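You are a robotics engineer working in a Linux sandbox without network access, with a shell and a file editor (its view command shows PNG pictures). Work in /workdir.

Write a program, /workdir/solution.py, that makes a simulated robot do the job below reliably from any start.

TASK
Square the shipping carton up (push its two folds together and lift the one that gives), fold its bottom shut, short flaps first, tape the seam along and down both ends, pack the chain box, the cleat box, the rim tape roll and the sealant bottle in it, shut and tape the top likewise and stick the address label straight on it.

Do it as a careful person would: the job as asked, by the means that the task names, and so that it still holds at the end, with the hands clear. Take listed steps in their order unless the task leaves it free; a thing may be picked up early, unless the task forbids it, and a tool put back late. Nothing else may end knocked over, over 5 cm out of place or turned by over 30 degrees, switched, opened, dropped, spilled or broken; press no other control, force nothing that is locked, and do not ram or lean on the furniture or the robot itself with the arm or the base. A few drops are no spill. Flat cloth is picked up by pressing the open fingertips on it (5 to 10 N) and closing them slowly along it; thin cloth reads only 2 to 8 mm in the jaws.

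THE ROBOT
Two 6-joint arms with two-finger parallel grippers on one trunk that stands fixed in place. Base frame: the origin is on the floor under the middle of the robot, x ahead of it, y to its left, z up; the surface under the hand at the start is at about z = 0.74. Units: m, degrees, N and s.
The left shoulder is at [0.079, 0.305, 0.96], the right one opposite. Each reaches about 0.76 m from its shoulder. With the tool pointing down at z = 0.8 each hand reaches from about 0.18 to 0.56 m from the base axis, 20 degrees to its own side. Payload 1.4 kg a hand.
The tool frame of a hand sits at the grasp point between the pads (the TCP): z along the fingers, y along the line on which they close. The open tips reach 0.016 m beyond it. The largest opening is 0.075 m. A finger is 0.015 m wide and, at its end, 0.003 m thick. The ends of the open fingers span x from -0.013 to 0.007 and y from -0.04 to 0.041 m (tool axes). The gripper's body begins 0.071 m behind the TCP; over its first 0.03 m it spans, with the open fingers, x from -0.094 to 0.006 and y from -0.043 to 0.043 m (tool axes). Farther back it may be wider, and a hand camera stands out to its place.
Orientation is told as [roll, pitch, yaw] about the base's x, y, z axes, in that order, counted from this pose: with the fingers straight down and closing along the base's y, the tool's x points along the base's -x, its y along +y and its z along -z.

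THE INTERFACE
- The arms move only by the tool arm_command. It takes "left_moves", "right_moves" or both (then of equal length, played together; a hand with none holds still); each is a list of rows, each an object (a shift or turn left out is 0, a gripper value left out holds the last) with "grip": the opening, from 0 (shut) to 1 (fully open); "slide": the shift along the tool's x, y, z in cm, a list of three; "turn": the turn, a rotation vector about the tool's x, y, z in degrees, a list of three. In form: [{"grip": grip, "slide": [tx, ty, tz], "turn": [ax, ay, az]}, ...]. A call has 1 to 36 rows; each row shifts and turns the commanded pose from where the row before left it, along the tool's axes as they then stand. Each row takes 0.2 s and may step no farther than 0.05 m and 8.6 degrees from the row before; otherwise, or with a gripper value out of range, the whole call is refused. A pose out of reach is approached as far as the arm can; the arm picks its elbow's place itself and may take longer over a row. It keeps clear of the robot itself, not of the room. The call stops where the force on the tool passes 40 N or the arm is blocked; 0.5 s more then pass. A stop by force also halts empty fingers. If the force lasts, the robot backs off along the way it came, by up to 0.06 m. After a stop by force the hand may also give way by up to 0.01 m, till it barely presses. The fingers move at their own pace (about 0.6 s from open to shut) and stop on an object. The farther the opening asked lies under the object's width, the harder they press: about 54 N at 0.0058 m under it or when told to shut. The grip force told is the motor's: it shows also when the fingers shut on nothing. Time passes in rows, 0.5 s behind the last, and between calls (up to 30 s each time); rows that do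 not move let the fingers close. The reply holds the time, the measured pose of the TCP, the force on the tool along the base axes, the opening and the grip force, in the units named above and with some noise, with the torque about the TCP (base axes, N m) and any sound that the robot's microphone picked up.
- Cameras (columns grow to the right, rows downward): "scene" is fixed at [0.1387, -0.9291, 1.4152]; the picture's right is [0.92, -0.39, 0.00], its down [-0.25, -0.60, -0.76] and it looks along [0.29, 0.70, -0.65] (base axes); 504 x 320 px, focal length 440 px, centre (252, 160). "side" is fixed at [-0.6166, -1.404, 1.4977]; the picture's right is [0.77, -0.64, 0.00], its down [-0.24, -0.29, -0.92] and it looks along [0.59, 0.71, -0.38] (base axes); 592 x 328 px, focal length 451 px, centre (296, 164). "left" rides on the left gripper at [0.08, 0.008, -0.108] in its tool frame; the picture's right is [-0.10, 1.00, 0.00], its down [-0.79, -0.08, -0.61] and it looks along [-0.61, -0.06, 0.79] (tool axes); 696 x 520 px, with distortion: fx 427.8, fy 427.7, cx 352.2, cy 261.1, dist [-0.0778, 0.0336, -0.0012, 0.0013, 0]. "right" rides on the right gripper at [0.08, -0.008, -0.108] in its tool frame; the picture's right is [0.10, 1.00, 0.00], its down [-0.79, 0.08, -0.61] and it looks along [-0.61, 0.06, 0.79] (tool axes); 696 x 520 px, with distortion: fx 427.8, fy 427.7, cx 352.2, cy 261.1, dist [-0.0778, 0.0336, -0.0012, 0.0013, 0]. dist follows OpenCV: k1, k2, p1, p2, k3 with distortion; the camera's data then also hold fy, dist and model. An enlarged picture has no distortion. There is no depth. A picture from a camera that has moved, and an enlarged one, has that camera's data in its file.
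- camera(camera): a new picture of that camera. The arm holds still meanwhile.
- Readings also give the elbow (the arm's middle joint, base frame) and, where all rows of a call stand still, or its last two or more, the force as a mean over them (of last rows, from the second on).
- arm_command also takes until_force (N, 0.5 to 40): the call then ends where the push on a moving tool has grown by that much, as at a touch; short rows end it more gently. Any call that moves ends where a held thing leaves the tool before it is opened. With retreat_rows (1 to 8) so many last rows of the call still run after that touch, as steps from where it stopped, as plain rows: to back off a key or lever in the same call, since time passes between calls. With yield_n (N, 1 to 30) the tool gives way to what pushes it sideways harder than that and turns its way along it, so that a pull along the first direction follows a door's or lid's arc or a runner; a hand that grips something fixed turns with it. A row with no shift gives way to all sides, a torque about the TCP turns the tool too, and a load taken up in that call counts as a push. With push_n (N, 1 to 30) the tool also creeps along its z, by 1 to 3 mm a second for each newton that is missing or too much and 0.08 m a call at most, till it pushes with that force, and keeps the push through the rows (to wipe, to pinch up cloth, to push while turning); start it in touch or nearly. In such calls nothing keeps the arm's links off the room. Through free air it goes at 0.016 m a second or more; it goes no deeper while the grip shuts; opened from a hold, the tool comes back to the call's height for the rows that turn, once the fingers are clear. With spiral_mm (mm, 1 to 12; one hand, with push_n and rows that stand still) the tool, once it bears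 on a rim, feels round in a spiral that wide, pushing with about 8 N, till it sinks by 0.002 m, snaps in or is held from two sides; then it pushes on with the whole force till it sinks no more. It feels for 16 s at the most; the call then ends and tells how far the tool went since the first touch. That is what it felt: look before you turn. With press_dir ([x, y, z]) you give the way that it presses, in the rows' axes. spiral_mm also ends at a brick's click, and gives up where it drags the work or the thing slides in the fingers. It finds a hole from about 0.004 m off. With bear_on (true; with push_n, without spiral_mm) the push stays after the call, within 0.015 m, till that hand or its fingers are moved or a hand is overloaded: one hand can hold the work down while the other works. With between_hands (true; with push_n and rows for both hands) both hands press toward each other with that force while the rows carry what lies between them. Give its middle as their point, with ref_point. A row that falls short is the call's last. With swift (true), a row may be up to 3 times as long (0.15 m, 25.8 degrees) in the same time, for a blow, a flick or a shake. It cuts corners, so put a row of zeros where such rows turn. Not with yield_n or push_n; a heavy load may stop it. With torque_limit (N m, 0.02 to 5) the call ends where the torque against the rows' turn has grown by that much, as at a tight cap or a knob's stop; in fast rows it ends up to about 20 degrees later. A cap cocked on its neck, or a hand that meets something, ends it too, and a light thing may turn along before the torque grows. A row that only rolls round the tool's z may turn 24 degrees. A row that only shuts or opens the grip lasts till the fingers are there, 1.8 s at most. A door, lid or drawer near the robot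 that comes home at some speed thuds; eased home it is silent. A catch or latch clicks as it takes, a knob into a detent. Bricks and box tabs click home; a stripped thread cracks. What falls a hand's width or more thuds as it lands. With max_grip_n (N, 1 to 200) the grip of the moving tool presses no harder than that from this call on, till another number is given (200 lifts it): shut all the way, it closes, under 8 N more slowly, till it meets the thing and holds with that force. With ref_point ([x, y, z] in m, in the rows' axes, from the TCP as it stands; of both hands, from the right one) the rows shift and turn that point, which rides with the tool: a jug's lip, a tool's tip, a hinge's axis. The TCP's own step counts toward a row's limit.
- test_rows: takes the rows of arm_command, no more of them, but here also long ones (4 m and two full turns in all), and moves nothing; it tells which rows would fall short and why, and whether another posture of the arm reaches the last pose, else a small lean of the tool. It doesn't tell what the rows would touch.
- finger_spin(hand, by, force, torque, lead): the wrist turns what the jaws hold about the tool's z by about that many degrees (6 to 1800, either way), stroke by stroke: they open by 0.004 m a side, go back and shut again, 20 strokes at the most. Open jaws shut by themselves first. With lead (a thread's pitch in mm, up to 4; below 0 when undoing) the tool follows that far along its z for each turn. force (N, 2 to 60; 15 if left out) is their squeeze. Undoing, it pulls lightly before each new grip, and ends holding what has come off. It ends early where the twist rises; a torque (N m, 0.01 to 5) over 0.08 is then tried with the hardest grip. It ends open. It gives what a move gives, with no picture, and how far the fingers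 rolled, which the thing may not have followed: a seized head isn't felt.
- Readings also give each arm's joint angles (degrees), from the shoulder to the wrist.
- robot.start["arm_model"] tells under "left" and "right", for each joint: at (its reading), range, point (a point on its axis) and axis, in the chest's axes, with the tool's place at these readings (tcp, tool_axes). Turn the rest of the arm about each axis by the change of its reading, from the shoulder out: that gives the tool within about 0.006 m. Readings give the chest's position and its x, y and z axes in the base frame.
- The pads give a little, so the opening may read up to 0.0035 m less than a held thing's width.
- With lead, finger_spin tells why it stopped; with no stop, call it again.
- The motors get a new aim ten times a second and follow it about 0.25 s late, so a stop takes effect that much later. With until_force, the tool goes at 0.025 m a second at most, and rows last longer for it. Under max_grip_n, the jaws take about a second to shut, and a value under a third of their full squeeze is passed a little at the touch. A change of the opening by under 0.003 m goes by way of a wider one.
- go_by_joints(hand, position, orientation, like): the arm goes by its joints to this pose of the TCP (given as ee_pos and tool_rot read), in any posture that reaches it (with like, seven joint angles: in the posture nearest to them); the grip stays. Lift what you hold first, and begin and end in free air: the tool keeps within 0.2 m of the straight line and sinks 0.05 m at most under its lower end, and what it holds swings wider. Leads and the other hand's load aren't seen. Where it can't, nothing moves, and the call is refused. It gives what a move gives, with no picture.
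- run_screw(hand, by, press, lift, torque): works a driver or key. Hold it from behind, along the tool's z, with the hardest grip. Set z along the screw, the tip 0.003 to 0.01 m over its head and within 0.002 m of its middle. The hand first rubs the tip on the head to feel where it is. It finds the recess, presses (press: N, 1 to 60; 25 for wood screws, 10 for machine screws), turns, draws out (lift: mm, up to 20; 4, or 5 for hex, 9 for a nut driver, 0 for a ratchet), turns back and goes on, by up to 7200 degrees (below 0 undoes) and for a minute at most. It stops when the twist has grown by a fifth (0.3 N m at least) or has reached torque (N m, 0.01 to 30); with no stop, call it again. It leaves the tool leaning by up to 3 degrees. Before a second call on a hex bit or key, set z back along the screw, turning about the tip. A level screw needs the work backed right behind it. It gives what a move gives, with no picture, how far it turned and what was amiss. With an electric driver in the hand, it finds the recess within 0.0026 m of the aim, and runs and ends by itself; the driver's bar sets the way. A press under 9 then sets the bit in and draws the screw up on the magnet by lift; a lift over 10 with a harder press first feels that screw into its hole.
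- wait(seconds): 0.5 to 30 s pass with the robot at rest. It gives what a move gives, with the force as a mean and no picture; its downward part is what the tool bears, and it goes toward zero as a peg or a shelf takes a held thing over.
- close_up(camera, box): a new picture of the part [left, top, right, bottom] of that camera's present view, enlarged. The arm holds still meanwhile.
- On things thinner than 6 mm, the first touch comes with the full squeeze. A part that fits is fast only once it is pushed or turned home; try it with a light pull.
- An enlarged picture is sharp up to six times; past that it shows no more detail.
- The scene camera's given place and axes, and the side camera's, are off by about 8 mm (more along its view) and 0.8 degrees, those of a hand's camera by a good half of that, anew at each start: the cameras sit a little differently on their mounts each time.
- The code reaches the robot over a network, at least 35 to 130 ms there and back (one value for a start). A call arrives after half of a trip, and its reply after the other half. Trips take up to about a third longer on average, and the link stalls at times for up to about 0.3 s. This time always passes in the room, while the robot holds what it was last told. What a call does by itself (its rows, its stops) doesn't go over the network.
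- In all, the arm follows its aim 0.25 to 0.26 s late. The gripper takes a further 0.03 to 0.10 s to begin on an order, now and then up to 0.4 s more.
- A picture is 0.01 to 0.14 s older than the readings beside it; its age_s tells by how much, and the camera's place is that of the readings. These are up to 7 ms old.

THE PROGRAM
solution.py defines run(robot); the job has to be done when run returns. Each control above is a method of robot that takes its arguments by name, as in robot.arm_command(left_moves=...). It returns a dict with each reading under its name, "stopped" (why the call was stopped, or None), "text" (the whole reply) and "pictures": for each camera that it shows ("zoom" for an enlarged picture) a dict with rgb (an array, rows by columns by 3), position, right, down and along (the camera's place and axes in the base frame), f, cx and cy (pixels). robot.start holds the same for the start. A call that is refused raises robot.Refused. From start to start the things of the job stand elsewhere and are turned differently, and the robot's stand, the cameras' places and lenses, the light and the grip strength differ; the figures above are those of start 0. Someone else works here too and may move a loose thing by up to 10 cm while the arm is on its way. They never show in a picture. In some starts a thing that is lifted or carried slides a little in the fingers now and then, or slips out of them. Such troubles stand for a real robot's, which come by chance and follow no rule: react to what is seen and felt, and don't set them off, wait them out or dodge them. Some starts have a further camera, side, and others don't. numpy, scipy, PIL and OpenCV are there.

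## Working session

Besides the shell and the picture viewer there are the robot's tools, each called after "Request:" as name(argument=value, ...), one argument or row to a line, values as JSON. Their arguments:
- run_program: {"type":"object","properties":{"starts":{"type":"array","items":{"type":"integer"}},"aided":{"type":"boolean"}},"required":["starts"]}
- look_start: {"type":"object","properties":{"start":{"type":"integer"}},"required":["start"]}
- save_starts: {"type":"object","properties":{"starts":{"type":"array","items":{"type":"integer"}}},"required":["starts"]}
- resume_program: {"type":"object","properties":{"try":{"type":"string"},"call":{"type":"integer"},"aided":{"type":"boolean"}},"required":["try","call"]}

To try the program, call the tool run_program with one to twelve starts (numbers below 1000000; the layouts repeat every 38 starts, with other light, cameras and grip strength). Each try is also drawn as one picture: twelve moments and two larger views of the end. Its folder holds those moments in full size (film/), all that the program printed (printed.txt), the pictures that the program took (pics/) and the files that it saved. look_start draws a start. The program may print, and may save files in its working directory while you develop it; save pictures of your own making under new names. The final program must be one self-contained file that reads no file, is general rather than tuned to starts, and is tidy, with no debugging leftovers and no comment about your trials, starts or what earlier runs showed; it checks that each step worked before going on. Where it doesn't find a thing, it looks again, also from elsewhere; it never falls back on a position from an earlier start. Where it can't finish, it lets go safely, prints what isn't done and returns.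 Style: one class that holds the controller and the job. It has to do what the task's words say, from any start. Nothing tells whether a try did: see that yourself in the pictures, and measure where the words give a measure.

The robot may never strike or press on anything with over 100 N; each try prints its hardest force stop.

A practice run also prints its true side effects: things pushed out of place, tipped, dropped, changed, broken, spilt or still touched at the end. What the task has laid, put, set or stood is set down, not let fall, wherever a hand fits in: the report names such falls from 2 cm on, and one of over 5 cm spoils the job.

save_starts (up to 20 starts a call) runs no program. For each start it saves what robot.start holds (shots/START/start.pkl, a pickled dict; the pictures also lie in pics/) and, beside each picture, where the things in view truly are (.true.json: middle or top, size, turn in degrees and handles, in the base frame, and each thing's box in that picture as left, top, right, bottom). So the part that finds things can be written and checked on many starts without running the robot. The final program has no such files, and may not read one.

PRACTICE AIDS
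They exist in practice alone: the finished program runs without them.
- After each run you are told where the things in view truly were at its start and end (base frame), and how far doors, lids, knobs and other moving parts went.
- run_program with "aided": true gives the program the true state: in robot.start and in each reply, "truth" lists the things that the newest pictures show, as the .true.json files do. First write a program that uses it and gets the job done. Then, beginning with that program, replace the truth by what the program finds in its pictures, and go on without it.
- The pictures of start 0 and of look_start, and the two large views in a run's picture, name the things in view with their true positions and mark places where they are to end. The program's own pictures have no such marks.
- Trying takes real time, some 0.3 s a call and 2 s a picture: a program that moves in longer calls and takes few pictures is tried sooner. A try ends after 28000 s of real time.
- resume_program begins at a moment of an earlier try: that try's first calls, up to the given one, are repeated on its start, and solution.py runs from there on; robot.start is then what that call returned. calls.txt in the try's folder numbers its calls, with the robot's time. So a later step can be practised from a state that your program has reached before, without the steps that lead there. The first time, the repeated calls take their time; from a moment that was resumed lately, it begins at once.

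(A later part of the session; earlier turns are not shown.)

```bash
cd /workdir && sed -n 1,140p job.py
```

```text
"""Erects a shipping carton, tapes its bottom, packs it, tapes its top and labels it."""
import contextlib
import functools
import itertools
import math
from types import SimpleNamespace

import cv2
import numpy as np
from scipy.ndimage import gaussian_filter1d
from scipy.spatial.distance import cdist
from scipy.spatial.transform import Rotation

X, Y, Z = np.eye(3)
HANDS = ('left', 'right')
SIDE = {'left': 1, 'right': -1}
NONE = np.zeros(3)

# Arm: link lengths, joint ranges, joint stiffness (N m per radian), how far the links bend, unread, for each degree that
# a motor gives, and how much each joint moves the hand.
UPPER, FORE, WRIST, PALM, ASIDE, CRANK = 0.264, 0.2521, 0.074, 0.1663, 0.044, 13.77
LOW = np.array([-148., -88, 2, -88, 2, -118])
HIGH = np.array([173., 118, 175, 88, 178, 118])
FLEX = np.array([0.14, 0.14, 0.14, 0.05, 0.07, 0.07])
STIFFNESS = np.array([80, 80, 80, 10, 10, 10]) / (1 + FLEX)
SWAY = np.array([1, 1, 0.8, 0.5, 0.4, 0.2])
TRAIL = 14.5
# Balls around the wrist's motor and the forearm: metres along the motor's axis, shares of the wrist and of the forearm, radius.
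ARM_BALLS = np.array([[0.04, 0, 0, 0.035], [0.068, 0, 0, 0.035], *([0, 1, share / 5, 0.045] for share in range(6))])
# The plate that carries the arms, and the mast on it: centre, axes, half sizes.
TRUNK = [(np.array([0.04, 0, 0.8]), np.eye(3), np.array([0.125, 0.45, 0.065])), (np.array([-0.05, 0, 1.3]), np.eye(3), np.array([0.04, 0.04, 0.5]))]
DOWN = np.diag([-1., 1, -1])
SPAN, TIP, CORNER = 0.075, np.array([-0.003, 0, 0.016]), np.array([0.005, 0.003, 0.016])

# Carton: half length and half width between the walls' middles, length of a short wall, wall height, flap length, thickness.
LONG, SHORT, GABLE, WALL, FLAP, BOARD = 0.105, 0.0765, 0.15, 0.106, 0.075, 0.003
TABLE, CELL, CARD_SPACING = 0.74, 0.005, 0.72
TABLE_TOP = np.array([0.6, 0, TABLE - 0.05]), np.eye(3), np.array([0.45, 1.5, 0.05])
SPOT, SEAM = np.array([0.41, -0.15, TABLE]), 135
HANDOVER = np.array([0.34, 0.05, TABLE])
FLAPS = (('left', False), ('right', False), ('left', True), ('right', True))

# Squaring: the height of the flat carton's upper layer, the jaws' opening for the risen fold, and the push by the walls' angle.
UPPER_LAYER, FORK = 0.01, 0.016
PUSHES = {8: (17.5,), 16: (16.5,), 25: (15,), 36: (12,), 48: (9.5,), 64: (7,), 80: (5.5,), 95: (5,)}

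# How the hands lean (see tool, told from the seam) while they fold the flaps, by the flaps' angle.
SHORT_LEANS = {'left': {0: (-40, 0, 0), 100: (-48, 0, 0), 150: (-24, -2, 0)},
               'right': {0: (12, 33, 136), 100: (22, 18, 136), 135: (26, 16, 148), 150: (20, 15, 152)}}
LONG_LEANS = {'left': {0: (-46, -26, -26), 90: (-42, -22, -26)}, 'right': {0: (5, 48, 130), 90: (5, 47, 145)}}
PIVOT_LEANS = {'left': [(-50, 0, -45)], 'right': [(24, 42, 0), (24, 42, -30), (14, 48, -15), (14, 48, -40), (4, 54, -30)]}

# Standing up: share of the way and of the turn, lift, tilt of the carton, pitch of the hand.
STANDING_UP = ((0, 0, 0, 0, 30), (0.05, 0, 0, 15, 33), (0.25, 0.1, 0.01, 30, 42), (0.6, 0.5, 0.015, 42, 53),
               (1, 1, 0.012, 52, 63), (1, 1, 0, 62, 68), (1, 1, 0, 78, 74), (1, 1, 0, 90, 80))
# Laying down: the fingertips' place across the seam, their height, their squeeze and their distance from the walls.
LAYING_DOWN = ((-0.04, 0.118, 0), (-0.04, 0.118, 6), (-0.03, 0.17, 6), (-0.015, 0.2, 6), (0.015, 0.195, 6), (0.03, 0.116, 6),
               (0.03, 0.118, 0), (0.03, 0.13, 0, 0.03))

# Goods: half sizes and weight.
GOODS = {'chain box': (np.array([0.0525, 0.025, 0.014]), 2), 'cleat box': (np.array([0.035, 0.0225, 0.013]), 0.8),
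         'rim tape roll': (np.array([0.028, 0.028, 0.0135]), 0.3), 'sealant bottle': (np.array([0.018, 0.018, 0.037]), 0.6)}
ROUND = ('rim tape roll', 'sealant bottle')
# How they go in: the fingertips' place along and across the seam and their height, the hand's turn and lean there, the style
# of the grasp (see hold) and the width in the jaws. The roll lies on the chain box, and the bottle is held by its cap.
PACKING = {'chain box': ((-0.043, 0.012, 0.035), (181, 21, -12), (21, 0, 0, 0), 0.05),
           'cleat box': ((0.074, 0.018, 0.046), (-17, 25, 4), (-3, 0, 0.02, 0), 0.045),
           'rim tape roll': ((-0.006, 0.012, 0.066), (182, 2, -2), (2, 0, 0.002, 0), 0.056),
           'sealant bottle': ((-0.005, -0.05, 0.068), (100, 9, -4), (9, 0, 0.002, 0.024), 0.02)}
# Styles of taking them and of setting them down upright: when they are upright, tipped over lengthwise, or on their side.
STYLES = ([((lean, sideways), (lean, 0, 0, 0.001)) for lean in (0, -15, 15, -30) for sideways in (0, -15, 15, -30, 30)],
          [((-45, 0), (45, 0, 0, -0.005)), ((38, 0), (-52, 0, 0, 0.002))],
          [((lean, 0), (lean, sideways, 0, 0.03)) for lean in (0, -15, 15) for sideways in (-50, 50)])

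# Tape gun, in its own axes (x from the handle to the roller, z up as it lies): where it is held, its roller and its bulk.
GUN_GRASP, ROLLER, ROLLER_RADIUS = np.array([-0.07, -0.017, 0]), np.array([0.1415, -0.051, 0]), 0.012
GUN_HOLD = Rotation.from_euler('xy', [180, -25], degrees=True).as_matrix()
# The handle's lead by the length of the tape's way from the seam's middle.
GUN_TILTS = {-0.04: (15,), 0: (22,), 0.035: (30,), 0.07: (43,), 0.095: (50,)}
GUN_STYLES = ((0, 25), (180, -35), (0, 10), (180, -45), (0, -10), (0, -30))
GUN_BALLS = np.array([[-0.14, -0.017, 0, 0.02], [-0.11, -0.017, 0, 0.02], [-0.04, -0.017, 0, 0.02], [0.036, 0.009, 0, 0.058],
                      [0.1, -0.025, 0, 0.03], [0.1415, -0.051, -0.016, 0.015], [0.1415, -0.051, 0.016, 0.015]])

# Label: the fingertips' distance from its middle and their height, as they peel it off and as they lay it on.
PEELING = ((0.082, 0.005), (0.057, 0), (0.042, 0), (0.045, 0.01), (0.052, 0.04), (0.062, 0.09))
LAYING = ((0.011, 0.09), (0.011, 0.07), (0.024, 0.055), (0.034, 0.035), (0.039, 0.011))

# Colours: hue angle and its leeway, and half of the usual strength, in the plane of log(red / green) and log(blue / green).
COLOURS = {'brown': (-55, 20, 0.26), 'orange': (-60, 20, 0.5), 'yellow': (-79, 12, 0.7), 'red': (-3, 25, 0.55), 'blue': (140, 28, 0.4),
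           'green': (-150, 30, 0.35)}
# How far a camera's model may be off: joints (degrees), mount (mm and degrees) and the arm's base (mm).
ARM_DOUBT = np.array([0.6, 0.5, 0.5, 2.7, 1.6, 3, 0.8, 0.4, 1.2, 0.3, 0.3, 0.3, 11, 4, 4])
FIXED_DOUBT = np.array([0, 0, 0, 0, 0, 0, 10, 10, 10, 0.7, 0.7, 0.7, 0, 0, 0])


def unit(v):
    return np.asarray(v, float) / math.hypot(*v)


def sin(degrees):
    return math.sin(math.radians(degrees))


def cos(degrees):
    return math.cos(math.radians(degrees))


def heading(azimuth):
    return np.array([cos(azimuth), sin(azimuth), 0.])


def azimuth(v):
    return math.degrees(math.atan2(v[1], v[0]))


def wrap(angle, period=360):
    return (angle + period / 2) % period - period / 2


def cross(a, b):
    return np.array([a[1] * b[2] - a[2] * b[1], a[2] * b[0] - a[0] * b[2], a[0] * b[1] - a[1] * b[0]])


def spin(vector):
    """Rotation matrix for a rotation vector in degrees."""
    return cv2.Rodrigues(np.radians(np.asarray(vector, float)))[0]


def turn(axis, degrees):
    return spin(unit(axis) * degrees)


def turn_between(a, b):
    """Rotation vector, in degrees and in the axes of a, that takes frame a to frame b."""
    return Rotation.from_matrix(a.T @ b).as_rotvec(degrees=True)


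def frame(z, x):
    z = unit(z)
    x = unit(x - z * np.dot(x, z))
```

```bash
cd /workdir && sed -n 140,240p job.py && sed -n 405,716p job.py
```

```text
    x = unit(x - z * np.dot(x, z))
    return np.array([x, cross(z, x), z]).T


def tool(bearing, along, across, camera):
    """Tool axes: the fingers lean along a bearing and to the right of it; the camera's side is turned from it."""
    lean = heading(bearing) * along + heading(bearing - 90) * across
    return spin(cross(lean, Z)) @ frame(-Z, heading(bearing + camera))


def proud(axes, way):
    """How far the corners of the shut fingertips stand out beyond their middle, along a way."""
    return np.abs(way @ axes) @ [0.008, 0.003, 0]


def blend(table, key):
    """The row of a table {key: values} at this key, interpolated."""
    return [np.interp(key, list(table), column) for column in zip(*table.values())]


def forward(hand, q):
    """Joint points, joint axes, TCP and tool axes for six joint angles."""
    side = SIDE[hand]
    out = heading(-side * q[0])
    across = np.array([-out[1], out[0], 0])
    upper, fore, wrist = (out * sin(a) + Z * cos(a) for a in (q[1], q[1] + q[2] - CRANK, q[1] + q[2] + q[3]))
    base = np.array([0.06, 0.3 * side, 0.96])
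    shoulder = base + 0.02 * out
    elbow = shoulder + UPPER * upper
    pitch = elbow + FORE * fore
    yaw = pitch + WRIST * wrist
    axis = cross(across, wrist)
    z = wrist * sin(q[4]) - side * across * cos(q[4])
    x = axis * cos(q[5]) - side * cross(z, axis) * sin(q[5])
    return (np.array([base, shoulder, elbow, pitch, yaw, yaw]),
            np.array([-side * Z, across, across, across, -side * axis, -side * z]),
            yaw + PALM * z + ASIDE * x, np.array([x, cross(z, x), z]).T)


def inverse(hand, tcp, axes):
    """Joint angles for a pose of the TCP, and how many degrees they keep from their limits."""
    side = SIDE[hand]
    x, z = axes[:, 0], axes[:, 2]
    yaw = tcp - ASIDE * x - PALM * z - [0.06, 0.3 * side, 0.96]
    out = unit([yaw[0], yaw[1], 0])
    across = np.array([-out[1], out[0], 0])
    wrist = unit(z - across * (z @ across))
    pitch = yaw - WRIST * wrist
    ahead, up = pitch @ out - 0.02, pitch[2]
    span = math.hypot(ahead, up)
    bend = math.degrees(math.acos(min(max((span ** 2 - UPPER ** 2 - FORE ** 2) / (2 * UPPER * FORE), -1), 1)))
    lean = azimuth([up, ahead]) - azimuth([UPPER + FORE * cos(bend), FORE * sin(bend)])
    axis = cross(across, wrist)
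    q = np.array([-side * azimuth(out), lean, bend + CRANK, wrap(azimuth([wrist[2], wrist @ out]) - lean - bend - CRANK),
                  90 + side * azimuth([z @ wrist, z @ across]), -side * azimuth([axis @ x, cross(axis, x) @ z])])
    return q, min(*(q - LOW), *(HIGH - q), bend - 21 - 1000 * max(span - UPPER - FORE, 0))


def hand_balls(opening):
    """Balls (x, y, z, radius in tool axes) that fill the gripper; the first 30 are the fingers."""
    balls = []
    for s in (1, -1):
        y = s * opening / 2
        balls += [np.linspace([0.001, y + s * 0.005, -0.004, 0.004], [-0.006, y + s * 0.012, -0.065, 0.012], 5),
                  np.linspace([-0.03, y + s * 0.005, 0, 0.004], [-0.088, y + s * 0.012, -0.055, 0.012], 6),
                  [[-0.04, y + s * 0.012, -0.05, 0.012]], [[x, y + s * 0.002, z, 0.002] for x, z in ((0.003, 0.014), (-0.009, 0.014), (-0.017, 0.008))]]
    balls += [np.linspace([-0.012, y, -0.075, 0.016], [-0.083, y, -0.075, 0.016], 4) for y in (-0.03, 0, 0.03)]
    balls += [np.linspace([-0.046, 0, -0.11, 0.031], [-0.046, 0, -0.18, 0.031], 3), [[-0.085, 0, -0.098, 0.016]],
              np.linspace([0, 0, -0.124, 0.007], [0.06, 0, -0.124, 0.007], 4), [[0.085, 0, -0.121, 0.02]]]
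    return np.vstack(balls)


def arm_balls(hand, q, held):
    """The balls of the hand (held, in tool axes), the wrist and the forearm in the base frame."""
    points, joint_axes, tcp, axes = forward(hand, q)
    balls = np.concatenate([held, ARM_BALLS])
    balls[:len(held), :3] = tcp + held[:, :3] @ axes.T
    balls[len(held):, :3] = points[4] + ARM_BALLS[:, :3] @ [SIDE[hand] * joint_axes[4], points[3] - points[4], points[2] - points[3]]
    return balls


def pillar(hand, q):
    """The balls of an arm's base and upper arm."""
    points = forward(hand, q)[0]
    return np.insert(np.vstack([points[0] - Z * 0.06, np.linspace(points[1], points[2], 7)]), 3, 0.045, axis=1)


def box_gaps(balls, boxes):
    """How far each ball is from the nearest of the boxes (centres, axes, half sizes)."""
    centres, axes, halves = boxes
    out = np.abs(axes.transpose(0, 2, 1) @ (balls[:, :3].T - centres[..., None])) - halves[..., None]
    return (np.sqrt((np.maximum(out, 0) ** 2).sum(1)) + np.minimum(out.max(1), 0)).min(0) - balls[:, 3]


def ball_gap(a, b):
    return (cdist(a[:, :3], b[:, :3]) - a[:, 3:] - b[:, 3]).min()


def hidden(points, eye, boxes):
    """Which of the points one of the boxes hides from an eye."""
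    rays = points[:, None] + unit(eye - points.mean(0)) * np.arange(0.012, min(np.linalg.norm(eye - points[0]), 0.3), 0.012)[:, None]


class Packer:
    """The controller of both arms and the steps of the job."""

    def __init__(self, robot):
        self.robot = robot
        self.reading = robot.start
        self.errors = {camera: np.zeros(15) for camera in (*HANDS, *robot.start['pictures'])}
        self.mount = dict.fromkeys(HANDS, NONE)
        self.point = {hand: TIP for hand in HANDS}
        self.load = {hand: (0, NONE) for hand in HANDS}
        self.cargo = {hand: np.zeros((0, 4)) for hand in HANDS}
        self.things, self.held, self.lenses = {}, {}, {}
        self.fixtures = [TABLE_TOP]
        self.front = self.bare = self.gun_home = self.former = self.seen_at = None
        self.adrift, self.lost, self.undone = set(), set(), []
        self.heard, self.failures, self.strips = '', 0, 0
        self.random = np.random.default_rng(0)
        self.sent = {hand: self.read_pose(hand) for hand in HANDS}
        self.goal = {hand: (*self.pose(hand), NONE) for hand in HANDS}

    # ---- arms ----

    def call(self, control, **arguments):
        try:
            reply = getattr(self.robot, control)(**arguments)
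        except self.robot.Refused as refusal:
            raise Trouble(f'the robot refused a move: {refusal}') from refusal
        self.heard += ''.join(line for line in reply.get('text', '').splitlines() if 'heard' in line)
        if 'left_ee_pos' in reply:
            self.reading = reply
        return reply

    def read_pose(self, hand):
        turned = Rotation.from_euler('xyz', self.reading[hand + '_tool_rot'], degrees=True)
        return np.array(self.reading[hand + '_ee_pos']), turned.as_matrix() @ DOWN

    def opening(self, hand):
        return self.reading[hand + '_grip_width']

    def joints(self, hand):
        q = inverse(hand, *self.read_pose(hand))[0]
        return q + self.errors[hand][:6] - FLEX * wrap(inverse(hand, *self.sent[hand])[0] - q)

    def place(self, hand, q):
        """Working point and tool axes at these joint angles."""
        _, _, tcp, axes = forward(hand, q)
        return tcp + self.errors[hand][12:] / 1000 + axes @ self.point[hand], axes

    def pose(self, hand):
        return self.place(hand, self.joints(hand))

    def solve(self, hand, point, axes):
        return inverse(hand, point - axes @ self.point[hand] - self.errors[hand][12:] / 1000, axes)

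    def margin(self, hand, poses):
        return min(self.solve(hand, *pose[:2])[1] for pose in poses)

    def work_with(self, hand, point):
        """Makes another point, given in tool axes, the one that poses refer to."""
        at, axes, force = self.goal[hand]
        self.goal[hand] = (at + axes @ (point - self.point[hand]), axes, force)
        self.point[hand] = point

    def levers(self, hand, q):
        """Joint torques per newton at the working point, and those that bear the load."""
        points, joint_axes, tcp, axes = forward(hand, q)
        weight, centre = self.load[hand]
        return (np.cross(joint_axes, tcp + axes @ self.point[hand] - points),
                np.cross(joint_axes, tcp + axes @ centre - points)[:, 2] * weight)

    def aim(self, hand, point, axes, force):
        """The pose to command so that the soft joints hold the hand here, pressing with force."""
        q, _ = self.solve(hand, point, axes)
        levers, bearing = self.levers(hand, q)
        q = q - self.errors[hand][:6] + np.clip(np.degrees((levers @ force + bearing) / STIFFNESS), -TRAIL, TRAIL)
        return forward(hand, np.clip(q, LOW + 1, HIGH - 1))[2:]

    def felt(self, hand):
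        """The force with which the hand presses, from how far its joints trail the command."""
        q = self.joints(hand)
        levers, bearing = self.levers(hand, q)
        trail = inverse(hand, *self.sent[hand])[0] + self.errors[hand][:6] - q
        trust = 1 / np.array([0.4, 0.6, 0.6, 0.12, 0.08, 0.05])
        return np.linalg.lstsq(levers * trust[:, None], (np.radians(trail) * STIFFNESS - bearing) * trust, rcond=None)[0]

    @staticmethod
    def between(starts, ends, step, swing):
        """Cuts the ways of the hands from one pose and force to the next into equally many pieces."""
        turns = {hand: turn_between(starts[hand][1], ends[hand][1]) for hand in ends}
        count = max(max(np.linalg.norm(ends[hand][0] - starts[hand][0]) / step, np.linalg.norm(turns[hand]) / swing,
                        np.linalg.norm(ends[hand][2] - starts[hand][2]) / 3) for hand in ends)
        count = max(int(np.ceil(count - 1e-6)), 1)
        return [{hand: (starts[hand][0] * (1 - a) + ends[hand][0] * a,
                        starts[hand][1] @ spin(turns[hand] * a),
                        starts[hand][2] * (1 - a) + ends[hand][2] * a) for hand in ends}
                for a in np.arange(1, count + 1) / count]

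    def move(self, ways, step=0.03, swing=7, grip=None):
        """Plays lists of (point, axes, force) for one or both hands."""
        rows = {hand: [] for hand in ways}
        for stage in zip(*ways.values()):
            ends = {hand: (np.asarray(s[0], float), s[1], np.asarray(s[2], float) if len(s) > 2 else NONE)
                    for hand, s in zip(ways, stage)}
            for piece in self.between(self.goal, ends, step, swing):
                self.goal.update(piece)
                aims = {hand: (*self.aim(hand, *piece[hand]), NONE) for hand in ways}
                for row in self.between({hand: (*self.sent[hand], NONE) for hand in ways}, aims, min(1.3 * step, 0.049), 8.5):
                    for hand, (tcp, axes, _) in row.items():
                        before, before_axes = self.sent[hand]
                        rows[hand].append({'slide': (before_axes.T @ (tcp - before) * 100).tolist(),
                                           'turn': turn_between(before_axes, axes).tolist()})
                        self.sent[hand] = tcp, axes
        for hand, opening in (grip or {}).items():
            rows[hand][0]['grip'] = opening
        for first in range(0, max(map(len, rows.values())), 36):
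            self.act('arm_command', **{hand + '_moves': rows[hand][first:first + 36] for hand in ways})

    def act(self, control, **arguments):
        """Runs a control that moves the arms, and makes sure that it got through."""
        reply = self.call(control, **arguments)
        why = reply['stopped'] or 'out of reach' * ('out of reach' in reply['text'])
        if why or any(self.opening(hand) < 0.005 for hand in self.held):
            self.recover(why)
            raise Trouble(f'the arms stopped: {why or "the jaws are empty"}')

    def recover(self, why):
        """After a stop, works out from the motors' effort where the hands are now commanded to be."""
        self.call('wait', seconds=1)
        self.adrift = set(HANDS)
        for hand in HANDS:
            q = inverse(hand, *self.read_pose(hand))[0]
            points, joint_axes, tcp, _ = forward(hand, q)
            effort = (np.cross(joint_axes, tcp - points) @ self.reading[hand + '_wrist_force']
                      + joint_axes @ self.reading[hand + '_ft_torque'])
            self.sent[hand] = forward(hand, q - np.degrees(effort / STIFFNESS) / (1 + FLEX))[2:]
            if f'({hand} hand): the held thing left' in why or hand in self.held and self.opening(hand) < 0.005:
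                self.unload(hand)
            self.goal[hand] = (*self.pose(hand), self.felt(hand))

    def go(self, hand, point, axes=None, force=NONE, **options):
        self.move({hand: [(point, self.goal[hand][1] if axes is None else axes, force)]}, **options)

    def shift(self, hand, by, **options):
        point, axes, force = self.goal[hand]
        self.go(hand, point + by, axes, force, **options)

    def lag(self, hand, way):
        """How far the hand lags behind its goal along this way, and the force that would make up for it."""
        lag = (self.goal[hand][0] - self.pose(hand)[0]) @ way
        return lag, lag / np.sum((self.levers(hand, self.joints(hand))[0] @ way) ** 2 / STIFFNESS)

    def settle(self, hand, within=0.002):
        """Makes up for sag and friction till the hand is where it is meant to be."""
        for _ in range(3):
            point, axes, force = self.goal[hand]
            miss = point - self.pose(hand)[0]
            if not within < np.linalg.norm(miss) < 0.03:
                break
            levers = self.levers(hand, self.joints(hand))[0]
            self.go(hand, point, axes, force + np.linalg.solve(levers.T @ (levers / STIFFNESS[:, None]) + np.eye(3) / 2500, miss))

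    def grip(self, hand, opening, force=200):
        self.act('arm_command', **{hand + '_moves': [{'grip': min(opening, 1)}]}, max_grip_n=force)

    def obstacles(self, *but):
        return stack(self.fixtures + TRUNK + [box for name, pose in self.things.items() if name not in but for box in bounds(name, pose)])

    def body(self, hand, opening=None):
        return np.vstack([hand_balls(self.opening(hand) if opening is None else opening), self.cargo[hand]])

    def balls(self, hand, q, body):
        return arm_balls(hand, q, body) + [*self.errors[hand][12:] / 1000, 0]

    def other_arm(self, hand):
        other = HANDS[hand == 'left']
        q = self.solve(other, *self.goal[other][:2])[0]
        return np.vstack([self.balls(other, q, self.body(other)), pillar(other, q)])

    def room(self, hand, q, body, boxes, other):
        """How far the arm keeps from the boxes, from the other arm and from itself."""
        balls = self.balls(hand, q, body)
        return min(box_gaps(balls, boxes).min(), ball_gap(balls, other), ball_gap(balls[:len(body) + 3], pillar(hand, q)))

    def fit(self, hand, poses, body, boxes):
        """How well the hand fits at these poses, its very tips on the table if need be: millimetres of room or degrees of reach."""
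        solved = [self.solve(hand, *pose[:2]) for pose in poses]
        margin = min(margin for _, margin in solved) - 4
        if margin < 0:
            return margin - 50
        lift = np.outer(np.r_[body[:, 3] < 0.003, np.zeros(len(ARM_BALLS))], [0, 0, 0.01, 0])
        return min(margin, *(box_gaps(self.balls(hand, q, body) + lift, boxes).min() * 1000 for q, _ in solved))

    def route(self, hand, end):
        """Joint angles along a way from the hand's goal to the joint angles end that keeps clear of everything."""
        def room(q):
            return self.room(hand, q, body, boxes, other), forward(hand, q)[2]

        def clear(way, wanted):
            for q in way[self.random.permutation(len(way))]:
                gap, at = room(q)
                if gap < min(wanted, *(g - 0.002 + 0.25 * np.linalg.norm(at - p) for g, p in ends)):
                    return False
            return True

        def through(knots):
            return np.vstack([np.linspace(a, b, 2 + int(np.abs((b - a) * SWAY).max() / 1.5))[1:] for a, b in zip(knots, knots[1:])])

        body, boxes, other = self.body(hand), self.obstacles(), self.other_arm(hand)
        start = self.solve(hand, *self.goal[hand][:2])[0]
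        ends = [room(start), room(end)]
        for wanted in (0.03, 0.015, 0.005):
            best, shortest = None, np.inf
            for attempt in range(1500):
                stops = [[], [0.5], [0.1, 0.9], [0.05, 0.5, 0.95]][attempt and 1 + attempt % 3]
                spread = min(0.03 * attempt + 2, 25) / SWAY
                knots = [start, *(np.clip(start + (end - start) * a + self.random.normal(0, spread * min(a, 1 - a) ** 0.5),
                                          LOW + [8, 8, 30, 8, 12, 8], HIGH - [8, 8, 8, 8, 12, 8]) for a in stops), end]
                length = np.linalg.norm(np.diff(knots, axis=0) * SWAY, axis=1).sum()
                if length < shortest and clear(through(knots), wanted):
                    best, shortest, found = through(knots), length, attempt
                if best is not None and (found == 0 or attempt > found + 150):
                    break
            if best is not None:
                return best
        raise Trouble(f'the {hand} arm finds no clear way')

    def travel(self, hand, point, axes, grip=None):
        """Goes through free air to this pose; the jaws close before the way, or open after it."""
        end, margin = self.solve(hand, np.asarray(point, float), axes)
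        if margin < -3:
            raise Trouble(f'the {hand} arm cannot reach far enough')
        wider = 0 if grip is None else grip * SPAN - self.opening(hand)
        if wider < -0.002:
            self.grip(hand, grip)
        self.move({hand: [self.place(hand, q) for q in self.route(hand, end)[::-2][::-1]]}, step=0.045, swing=8)
        if hand in self.adrift or np.linalg.norm(self.pose(hand)[0] - point) > 0.02:
            tcp, axes = self.sent[hand]
            self.act('go_by_joints', hand=hand, position=tcp.tolist(),
                     orientation=Rotation.from_matrix(axes @ DOWN).as_euler('xyz', degrees=True).tolist())
            self.adrift.discard(hand)
        if wider > 0.002:
            self.grip(hand, grip)

    def rest(self, hand):
        """Takes the hand off to its side, out of the other's way and out of the cameras' sight."""
        self.work_with(hand, TIP)
        point = np.array([0.05, 0.58 * SIDE[hand], 0.98])
        if hand in self.adrift or np.linalg.norm(self.goal[hand][0] - point) > 0.01:
            self.travel(hand, point, tool(90 * SIDE[hand], 0, 0, 180))

    def take(self, grasp):
        """Takes a thing with this grasp, or a little higher if the jaws meet a wider part, and lifts it."""
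        hand = grasp.hand
        self.rest(HANDS[hand == 'left'])
        self.work_with(hand, TIP)
        self.travel(hand, grasp.pose[0] - grasp.way, grasp.pose[1], grip=grasp.opening / SPAN)
        point, axes = grasp.pose = self.glance(grasp.name, hand)(*grasp.pose)
        if self.margin(hand, [(point + Z * 0.06, axes)]) < -3:
            raise Trouble(f'the {grasp.name} lies too far off for this grasp')
        self.go(hand, point - grasp.way * 0.42, axes, step=0.012)
        self.settle(hand)
        self.shift(hand, grasp.way * 0.42, step=0.008)
        self.grip(hand, 0, grasp.squeeze)
        for _ in range(2):
            if self.opening(hand) > grasp.width + 0.004:
                self.grip(hand, grasp.opening / SPAN)
                self.shift(hand, Z * 0.004)
                self.grip(hand, 0, grasp.squeeze)
        if abs(self.opening(hand) - grasp.width + 0.001) > 0.008:
            raise Trouble(f'the {grasp.name} is not in the jaws as it should be')
        grasp.lying, self.held[hand] = self.things.pop(grasp.name), grasp
        self.load[hand], self.cargo[hand] = grasp.load, grasp.cargo
        self.go(hand, point + Z * 0.07, step=0.015)

    def put(self, hand, point, axes, over=0.06, leeway=0.035):
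        """Sets down what the hand holds, coming in from over this pose, and draws back."""
        def above(up):
            """The pose this far above, leaning outwards by what the wrist cannot bend."""
            q = self.solve(hand, point + Z * up, axes)[0]
            return point + Z * up, turn(forward(hand, q)[1][3], -0.6 * max(q[3] - HIGH[3] + 7, 0)) @ axes

        grasp = self.held[hand]
        self.work_with(hand, TIP)
        self.travel(hand, *above(over))
        self.settle(hand)
        for up in np.linspace(over, 0.015, int(over / 0.04) + 1)[1:]:
            self.go(hand, *above(up), self.goal[hand][2], step=0.012)
            if np.linalg.norm(self.pose(hand)[0] - self.goal[hand][0]) > leeway:
                raise Trouble(f'something is in the way of the {grasp.name}')
        self.settle(hand)
        self.shift(hand, -Z * 0.015, step=0.006)
        self.unload(hand)
        self.move({hand: [self.goal[hand]]}, step=0.01, grip={hand: (self.opening(hand) + grasp.play) / SPAN})
        self.move({hand: [above(over * 0.6), above(over)] if grasp.name in GOODS else [(point - axes[:, 2] * 0.08, axes)]}, step=0.012)

    def put_back(self, hand):
        grasp = self.held[hand]
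        self.put(hand, *(grasp.home or grasp.pose))

    def unload(self, hand):
        """Notes that the hand holds nothing any more, and that what it held is somewhere below."""
        if hand in self.held:
            grasp, (point, axes) = self.held.pop(hand), self.pose(hand)
            middle = point + axes @ (grasp.load[1] - self.point[hand])
            turned = azimuth(axes[:, 1]) - azimuth(grasp.pose[1][:, 1])
            self.things[grasp.name] = np.r_[middle[:2], grasp.lying[2], grasp.lying[3] + turned, grasp.lying[4:]]
            self.lost.add(grasp.name)
        self.load[hand], self.cargo[hand] = (0, NONE), np.zeros((0, 4))

    # ---- seeing ----
```

```bash
cd /workdir && sed -n 940,1262p job.py
```

```text
            return []
        self.travel(hand, *best[0], grip=1)
        return [self.picture(hand)]

    def find(self, name, views, guesses, reach=0.12, swing=180):
        """Looks for a thing in these views, around the guesses at its pose, and notes where it is; tells whether it was found."""
        best = None
        for rank, guess in enumerate(guesses):
            doubt = doubt_of(name, guess)
            if name == 'card':
                searched = self.search_card(guess, views, reach)
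            else:
                searched = self.search(name, guess, views, reach, range(-swing, swing + 1, 6) if doubt[3] else [0])
                searched = self.search(name, searched, views, 0.04, range(-6, 7, 3) if doubt[3] else [0])
            for start in [guess, searched] + ([searched + np.r_[NONE, 180, 0, 0]] if name.endswith('box') else []):
                fit = self.refine(name, start, doubt, views)
                fit.worth = fit.share - (fit.unsure > 0.003) - bool(rank) * (0.1 if name in GOODS else 0.02)
                best = fit if best is None or fit.worth > best.worth else best
            if best.share > 0.85 and name != 'carton':
                break
        if best.share < 0.55 or best.unsure > 0.003:
            return False
        self.things[name] = best.pose
        self.lost.discard(name)
        return True

    def look_for(self, name, guesses=None, swing=180):
        """Finds a thing that may have moved, from more and more places."""
        guesses, views = guesses or (postures(name, self.things[name]) if name in GOODS else [self.things[name]]), []
        points = solids(name, guesses[0])[0]
        points = points[::len(points) // 30 + 1]
        hands = ['right'] if name == 'tape gun' else HANDS if 'carton' in name else [HANDS[bool(guesses[0][1] < -0.1)]]
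        for hand in set(HANDS) - set(hands):
            self.rest(hand)
        for attempt in range(4):
            around = points + (points - guesses[0][:3]) * [1, 1, 0] * attempt * 0.04 / np.abs(points - guesses[0][:3]).max()
            for hand in hands:
                views += self.peer(hand, around, views, name)
            if attempt % 2 == 0:
                views += self.overviews(around)
            if views and self.find(name, views, guesses, 0.12 + 0.1 * attempt, swing):
                return self.things[name]
        raise Trouble(f'the {name} is not to be found')

    def shows_inside(self, name):
        """Whether one of the goods shows in the open carton, from one of a few places."""
        top, seam = self.carton
        floor = top + block((-0.07, 0, 0.07), (-0.04, 0, 0.04), [0.04 - WALL]) @ turn(Z, seam).T
        rim, views = top + block((-LONG, LONG), (-SHORT, SHORT), [0]) @ turn(Z, seam).T, []
        for _ in range(3):
            views += self.peer('right', floor, views)
            for view in views[-1:]:
                place, window = self.camera_place(view), np.zeros_like(view.free)
                paint(window, pixels(view, place, rim), 1)
                shown = (cv2.blur(colour_map(view, SHAPES[name][0]), (5, 5)) > 0.25) & (window * view.free > 0)
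                if shown.sum() * (np.linalg.norm(place[0] - floor.mean(0)) / view.focal[0]) ** 2 > 0.00015:
                    return True
        return False

    def find_lost(self):
        """Finds what has left the hands, on the table or else in the carton, where it counts as packed."""
        for name in sorted(self.lost):
            near = name in GOODS and 'carton' in self.things and np.linalg.norm((self.things[name] - self.things['carton'][:6])[:2]) < 0.18
            if near and self.shows_inside(name):
                del self.things[name]
                self.lost.discard(name)
            else:
                self.look_for(name)

    def glance(self, name, hand):
        """Finds a thing once more from where the hand is about to take it, and gives that as a turn and a shift of the hand."""
        before = self.things[name]
        fit = self.refine(name, before, doubt_of(name, before) / 4, [self.picture(hand)])
        if fit.share < 0.5 and fit.visible > 15:
            raise Trouble(f'the {name} is not where it was')
        after = self.things[name] = fit.pose
        turned = turn(Z, after[3] - before[3])
        return lambda point, axes: (np.r_[after[:2], before[2]] + turned @ (point - before[:3]), turned @ axes)

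    def check_unmoved(self, name):
        """Makes sure that the carton is still there, now that the hands have come."""
        pose = self.things[name]
        fit = self.refine(name, pose, doubt_of(name, pose) / 3, [self.picture(hand) for hand in HANDS] + self.overviews(solids(name, pose)[0]))
        if fit.share < 0.4 or np.linalg.norm(fit.pose[:2] - pose[:2]) > 0.008:
            raise Trouble(f'the {name} is not where it was')

    def map_table(self, views):
        """Finds the table's front edge, and how far each spot of it is from things that are none of the job's."""
        cells = block(np.arange(0, 1, CELL), np.arange(-0.8, 0.8, CELL), [TABLE]).reshape(round(1 / CELL), -1, 3)
        bare, steps = np.zeros(cells.shape[:2], bool), []
        for view in views:
            spots = pixels(view, self.camera_place(view), cells)
            seen = sample(view.free, spots) > 250
            logs = np.log(sample(view.rgb, spots) + 5.)
            tint = np.hypot(*(sample(part.astype(np.float32), spots) for part in view.tint))
            bare |= seen & (tint < 0.1) & (np.abs(logs.mean(2) - np.log(view.brightness + 5) + 0.1) < 0.35)
            steps.append(np.where(seen[2:] & seen[:-2], np.abs(logs[2:] - logs[:-2]).max(2).clip(0, 0.25), np.nan))
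        steps, rows = np.array(steps), np.arange(round(0.1 / CELL), round(0.36 / CELL))
        self.front = (1 + rows[(np.nansum(steps, (0, 2)) / (np.isfinite(steps).sum((0, 2)) + 100))[rows].argmax()]) * CELL
        boxes = stack(box for name, pose in self.things.items() for box in bounds(name, pose))
        known = np.array([box_gaps(np.insert(row + Z * 0.01, 3, 0.02, axis=1), boxes) < 0 for row in cells])
        bare = cv2.morphologyEx((bare | known | (cells[..., 0] < self.front + 0.015)).astype(np.uint8), cv2.MORPH_CLOSE, np.ones((3, 3)))
        self.bare = cv2.distanceTransform(bare, cv2.DIST_L2, 5) * CELL

    def clutter_gap(self, balls):
        """How far those of the balls that are low over the table keep from other people's things."""
        low = balls[balls[:, 2] - balls[:, 3] < TABLE + 0.035]
        return (sample(self.bare, (low[None, :, 1::-1] + [0.8, 0]) / CELL)[0] - low[:, 3]).min() if len(low) else 1

    def survey(self):
        """Pictures the table from many places, calibrates the arms and cameras, and finds everything."""
        if not self.lenses:
            for hand in HANDS:
                self.find_fingers(hand, self.robot.start['pictures'][hand])
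            self.lenses = {camera: self.view_of(camera, picture) for camera, picture in self.robot.start['pictures'].items()}
        self.things, self.fixtures, views = {}, [TABLE_TOP], list(self.lenses.values())
        flat = self.search('flat carton', np.array([0.45, -0.2, TABLE, -90, 0, 0, 2]), views, 0.25, range(-60, 61, 6))
        corners = solids('flat carton', flat)[0][::3]
        card = np.array([corners[:, 0].max(), flat[1] - 0.05, TABLE, 0, -60, 0])
        self.fixtures = [(TABLE_TOP[0] + Z * 0.08, *TABLE_TOP[1:]), *(bounds('card', card + np.r_[Y * y, NONE])[0] for y in (-0.2, 0.2, 0.6))]
        self.rest('left')
        for _ in range(5):
            views += self.peer('right', corners, views)
        for _ in range(2):
            views += self.peer('right', block((0.33, 0.63), flat[1] - np.array([0.25, 0.45]), [TABLE]), views)
        self.rest('right')
        views += self.overviews(corners) + self.overviews(block((0.3, 0.8), (-0.6, 0.4), (TABLE, TABLE + 0.1)))
        for _ in range(4):
            views += self.peer('left', corners, views)
        for y in (0.2, 0.3, 0.4, 0.5):
            views += self.peer('left', block((0.3, 0.45, 0.6), flat[1] + y + np.array([-0.1, 0.1]), [TABLE]), views)
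        self.fixtures = [TABLE_TOP]
        fit = self.calibrate(flat, views)
        if fit.share < 0.5:
            raise Trouble('the flat carton is not to be found')
        self.things['flat carton'], self.goal = fit.pose, {hand: (*self.pose(hand), NONE) for hand in HANDS}
        guesses = {'card': (card + np.r_[0.04, np.zeros(5)], 0.2, 0), 'tape gun': ([0.48, flat[1] - 0.4, TABLE + 0.029, 0, 0, 0], 0.2, 180),
                   'address label': ([0.55, flat[1] + 0.3, TABLE + 0.075, -90, 0, 0], 0.22, 60),
                   **{name: ([0.45, flat[1] + 0.3, TABLE + half[2], 0, 0, 0], 0.26, 90) for name, (half, _) in GOODS.items()}}
        for name, (guess, reach, swing) in guesses.items():
            if not self.find(name, views, [np.array(guess)], reach, swing):
                self.look_for(name, [np.array(guess)], swing)
        self.recalibrate(views)
        self.gun_home = self.things['tape gun']
        self.fixtures += bounds('card', np.r_[self.things['card'][:3] + Y * CARD_SPACING, card[3:]])
        self.map_table(views)

    # ---- the carton ----

    @property
    def carton(self):
        """The standing carton: the middle of its top, and the bearing of its seam."""
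        pose = self.things['carton']
        return np.r_[pose[:2], TABLE + pose[6] + WALL] + heading(pose[3] + 90) * pose[8], pose[3]

    def look_at_carton(self):
        """Finds the carton as it is meant to be by now, or else, in part or wholly, as it was; unless nothing has moved since."""
        if self.seen_at != self.reading['t']:
            meant = self.things['carton']
            changed = np.abs(meant - self.former) > [0.03, 0.03, 0.03, *[15] * 10]
            guesses = [meant] + [self.former] * bool(changed.any())
            if changed[9:].sum() == 2 and not changed[5]:
                guesses += [np.where(np.arange(13) == flap, self.former, meant) for flap in 9 + np.flatnonzero(changed[9:])]
            self.former, self.seen_at = self.look_for('carton', guesses, 36).copy(), self.reading['t']
        return self.things['carton']

    @staticmethod
    def at_fold(hand, flat, lean, angle=2, back=0., up=0., forked=False):
        """Pose of a hand's leading fingertip at its fold; or on the upper wall, where the fold lies between the open jaws."""
        along = heading(flat[3])
        if hand == 'left':
            at = Z * 0.003 - along * LONG
        else:
            at = Z * (0.004 + GABLE * sin(angle)) + along * (LONG + GABLE * cos(angle))
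            lean = lean[0], np.interp(angle, (25, 80), (lean[1], -24))
        axes = tool(flat[3] + 90, *lean, 180 + 20 * SIDE[hand])
        if forked:
            ahead, above = -axes[:, 1] @ along, axes[2, 1]
            slope = max(angle, azimuth([above, ahead]))
            at = at + Z * BOARD - along * FORK * (ahead + above * cos(slope) / sin(slope))
        return np.r_[flat[:2], TABLE] + at - along * back * SIDE[hand] + Z * up, axes

    def face_fold(self, hand, flat, lean, forked=False):
        """Makes the leading corner the working point, and gives the jaws' opening. At the flat carton, the right hand's
        other finger is a prop on the table that holds this corner at the height of the upper layer."""
        opening = 0 if hand == 'left' else FORK if forked else UPPER_LAYER / self.at_fold(hand, flat, lean)[1][2, 1] - 0.006
        self.work_with(hand, CORNER * [1, -SIDE[hand], 1] + Y * opening / 2)
        return opening

    def fold_leans(self, flat, boxes):
        """How well the hands can push at the folds, and how they lean for it."""
        def worth(hand, lean):
            body = hand_balls(self.face_fold(hand, flat, lean))
            poses = [self.at_fold(hand, flat, lean, angle, 0.008, 0.002 * (hand == 'right'))
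                     for angle in ((2,) if hand == 'left' else (flat[6], 80, 145))]
            force = heading(flat[3]) * 15 - Z * 8 if hand == 'left' else heading(flat[3]) * -18
            trail = np.degrees(self.levers(hand, self.solve(hand, *poses[0])[0])[0] @ force / STIFFNESS)
            return (min(self.fit(hand, poses, body, boxes), 8) - 2 * max(np.abs(trail).max() - TRAIL + 1, 0)
                    - abs(lean[0] - 15) / 25 - abs(abs(lean[1]) - 38) / 15)

        best = {}
        for hand, sideways in (('left', (26, 32, 38)), ('right', range(-50, -20, 5))):
            best[hand] = max((worth(hand, lean), lean) for lean in itertools.product(range(0, 46, 5), sideways))
            self.work_with(hand, TIP)
        return min(value for value, _ in best.values()), {hand: lean for hand, (_, lean) in best.items()}

    def best_shift(self, flat):
        """How far the flat carton is to be slid to the right so that the hands and the opening walls have room."""
        boxes, best = self.obstacles('flat carton', *GOODS), (-np.inf, 0)
        wall = block(np.linspace(0.03, GABLE, 9), np.linspace(-0.125, 0.125, 13), [0])
        swept = np.vstack([wall @ [unit(Z - X), Y, Z] - X * LONG, wall + X * LONG + Z * 0.01]) @ axes_of(flat).T
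        for by in (0, -0.03, 0.03, -0.06, 0.06, -0.09, 0.09):
            shifted = flat + np.r_[heading(flat[3]) * by, np.zeros(4)]
            room = 1000 * box_gaps(np.insert(shifted[:3] + swept, 3, 0, axis=1), boxes).min()
            if min(room, 4) - 30 * abs(by) > best[0]:
                best = max(best, (min(room, 4, self.fold_leans(shifted, boxes)[0]) - 30 * abs(by), by))
        return best[1]

    def nudge(self, flat, by):
        """Slides the flat carton to the right, or to the left, with one fingertip."""
        def way(aside, sideways, lean):
            start = flat[:3] + axes_of(flat) @ [-LONG - 0.003 if by > 0 else LONG + GABLE + 0.003, aside, 0.003]
            return [(start + along * shift + Z * up, tool(flat[3] + 90, lean, -sideways * SIDE[hand], 180))
                    for shift, up in ((-ahead, 0.03), (-ahead, 0), (by, 0), (by - ahead, 0.03))]

        hand, along, ahead, boxes = HANDS[by < 0], heading(flat[3]), math.copysign(0.006, by), self.obstacles('flat carton')
        self.rest(HANDS[hand == 'left'])
        self.work_with(hand, CORNER * [1, 0, 1])
        poses = max(itertools.starmap(way, itertools.product((0, -0.02, -0.04), (0, 10, 20), (15, 5, 25, 35, 45))),
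                    key=lambda poses: min(self.fit(hand, poses, hand_balls(0), boxes), 5))
        self.travel(hand, *poses[0], grip=0)
        self.go(hand, *poses[1], step=0.008)
        self.settle(hand)
        self.move({hand: [(*pose, self.goal[hand][2]) for pose in poses[2:]]}, step=0.008)
        self.work_with(hand, TIP)
        self.things['flat carton'] = flat + np.r_[along * by, np.zeros(4)]

    def open_up(self, flat):
        """Pushes the folds together till the right one rises, and leads it on so far that the walls spring back square.
        A fold that has risen before is caught between the fingertips."""
        def tip(hand, angle=2, force=NONE, back=0., up=0.):
            return *self.at_fold(hand, flat, leans[hand], angle, back + backs[hand], up + ups[hand], forked and hand == 'right'), force

        def push(angle, share=1., step=0.008, down=0.):
            way = unit(along * (2 * LONG + GABLE * cos(angle)) + Z * GABLE * sin(angle))
            force = share * (blend(PUSHES, angle)[0] + min(self.failures, 2) * (angle < 20))
            self.move({'left': [tip('left', angle, along * 0.85 * force * (way @ along) - Z * (3 + force / 3.5))],
                       'right': [tip('right', angle, -Z * down - way * force)]}, step=step)
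            return np.linalg.norm(self.pose('right')[0] - self.pose('left')[0])

        def rise(hand):
            return self.pose(hand)[0][2] - self.goal[hand][0][2]

        along, first, forked = heading(flat[3]), min(flat[6], 85), flat[6] > 7
        leans, backs, ups = self.fold_leans(flat, self.obstacles('flat carton'))[1], dict.fromkeys(HANDS, 0.), dict.fromkeys(HANDS, 0.)
        self.rest('right')
        for hand in HANDS:
            opening = self.face_fold(hand, flat, leans[hand], forked) + (hand == 'right') * (0, 0, 0.002, -0.002)[self.failures % 4]
            self.travel(hand, *tip(hand, first, NONE, 0.01, 0.03)[:2], grip=opening / SPAN)
        self.check_unmoved('flat carton')
        self.move({'left': [tip('left', 2, NONE, 0.002, 0.008), tip('left', 2, -Z * 3, 0.002)]}, step=0.005)
        if rise('left') > 0.008:
            raise Trouble('the left hand does not get down to its fold')
        ups['left'] = rise('left')
        if not forked:
            self.move({'right': [tip('right', 2, NONE, 0.007, 0.008), tip('right', 2, -Z * 2.5, 0.007)]}, step=0.004)
            ups['right'], backs['right'], shut, share, down = rise('right'), 0.003, 1, 0.08, 1.5
            for _ in range(18):
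                before, shut = shut, push(2, share, 0.002, down * (share < 0.5))
                for hand in HANDS:
                    backs[hand] -= 0.001 + np.clip((self.pose(hand)[0] - self.goal[hand][0]) @ along * SIDE[hand], -0.01, 0.01)
                if shut < 0.34:
                    raise Trouble('a fingertip has slipped over its fold')
                if share == 1:
                    break
                down = min(down + 0.7 * (rise('right') > 0.001), 4)
                share = min(share + (0.06 if share < 0.3 else share * 0.75) * (before - shut < 0.003), 1)
            if not 0.015 < shut - [push(angle) for angle in (8, 16, 25, 36, 48)][-1] < 0.055:
                push(25, 0.5)
                push(2, 0.4)
                raise Trouble('the carton does not open')
            first = 48
        else:
            self.go('right', *tip('right', first, NONE, 0.01, -0.005), step=0.008)
            ups['right'] = -0.004
            for share in (0.3, 0.6):
                push(first, share, 0.003)
            ups['right'] = 0
        for angle in (angle for angle in PUSHES if angle > first + 4):
            push(angle)
        self.things['flat carton'] = np.r_[flat[:6], 87]
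        angle += np.clip(np.degrees((self.goal['right'][0] - self.pose('right')[0]) @ along / GABLE), -5, 12)
        ups['right'] += np.clip(self.pose('right')[0][2] - tip('right', angle)[0][2], -0.005, 0.005)
        self.move({'left': [tip('left', 2, -Z * 2)], 'right': [tip('right', angle + 2, -along * 1.5 - Z * 9)]}, step=0.008)
        self.move({'left': [tip('left', 2, NONE, 0.002, 0.003), tip('left', 2, NONE, 0.012, 0.03), tip('left', 2, NONE, 0.04, 0.11)]}, step=0.015)
        self.rest('left')
        self.move({'right': [tip('right', angle, -along - Z * force) for angle, force in ((112, 7), (122, 5), (135, 4))]}, step=0.006)
        for angle in (143, 150, 157):
            self.go('right', *tip('right', angle, -along - Z * 3), step=0.006)
            if rise('right') > 0.006:
                break
        self.call('wait', seconds=4)
        self.move({'right': [tip('right', 130, -Z * 1.2), tip('right', 100, -Z * 0.8), tip('right', 92, NONE, 0, 0.04)]}, step=0.006)
        self.work_with('right', TIP)

    def square(self):
        for _ in range(6):
            known = self.things['flat carton']
            flat = self.look_for('flat carton', [np.r_[known[:6], angle] for angle in sorted((2, 12, 25, 45, 65, 87), key=lambda a: abs(a - known[6]))], 30)
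            if flat[6] > 81:
                break
            by = self.clear()
            if by:
                self.nudge(flat, by)
            else:
                self.open_up(flat)
        else:
            raise Trouble('the carton does not stay square')
        del self.things['flat carton']
        self.things['carton'] = np.r_[flat[:3] + axes_of(flat) @ [SHORT * cos(flat[6]), WALL / 2 + FLAP, SHORT + BOARD / 2],
                                      flat[3] + 180, 0, -90, FLAP, 90 - flat[6], np.zeros(5)]
        self.former = self.things['carton'].copy()
```

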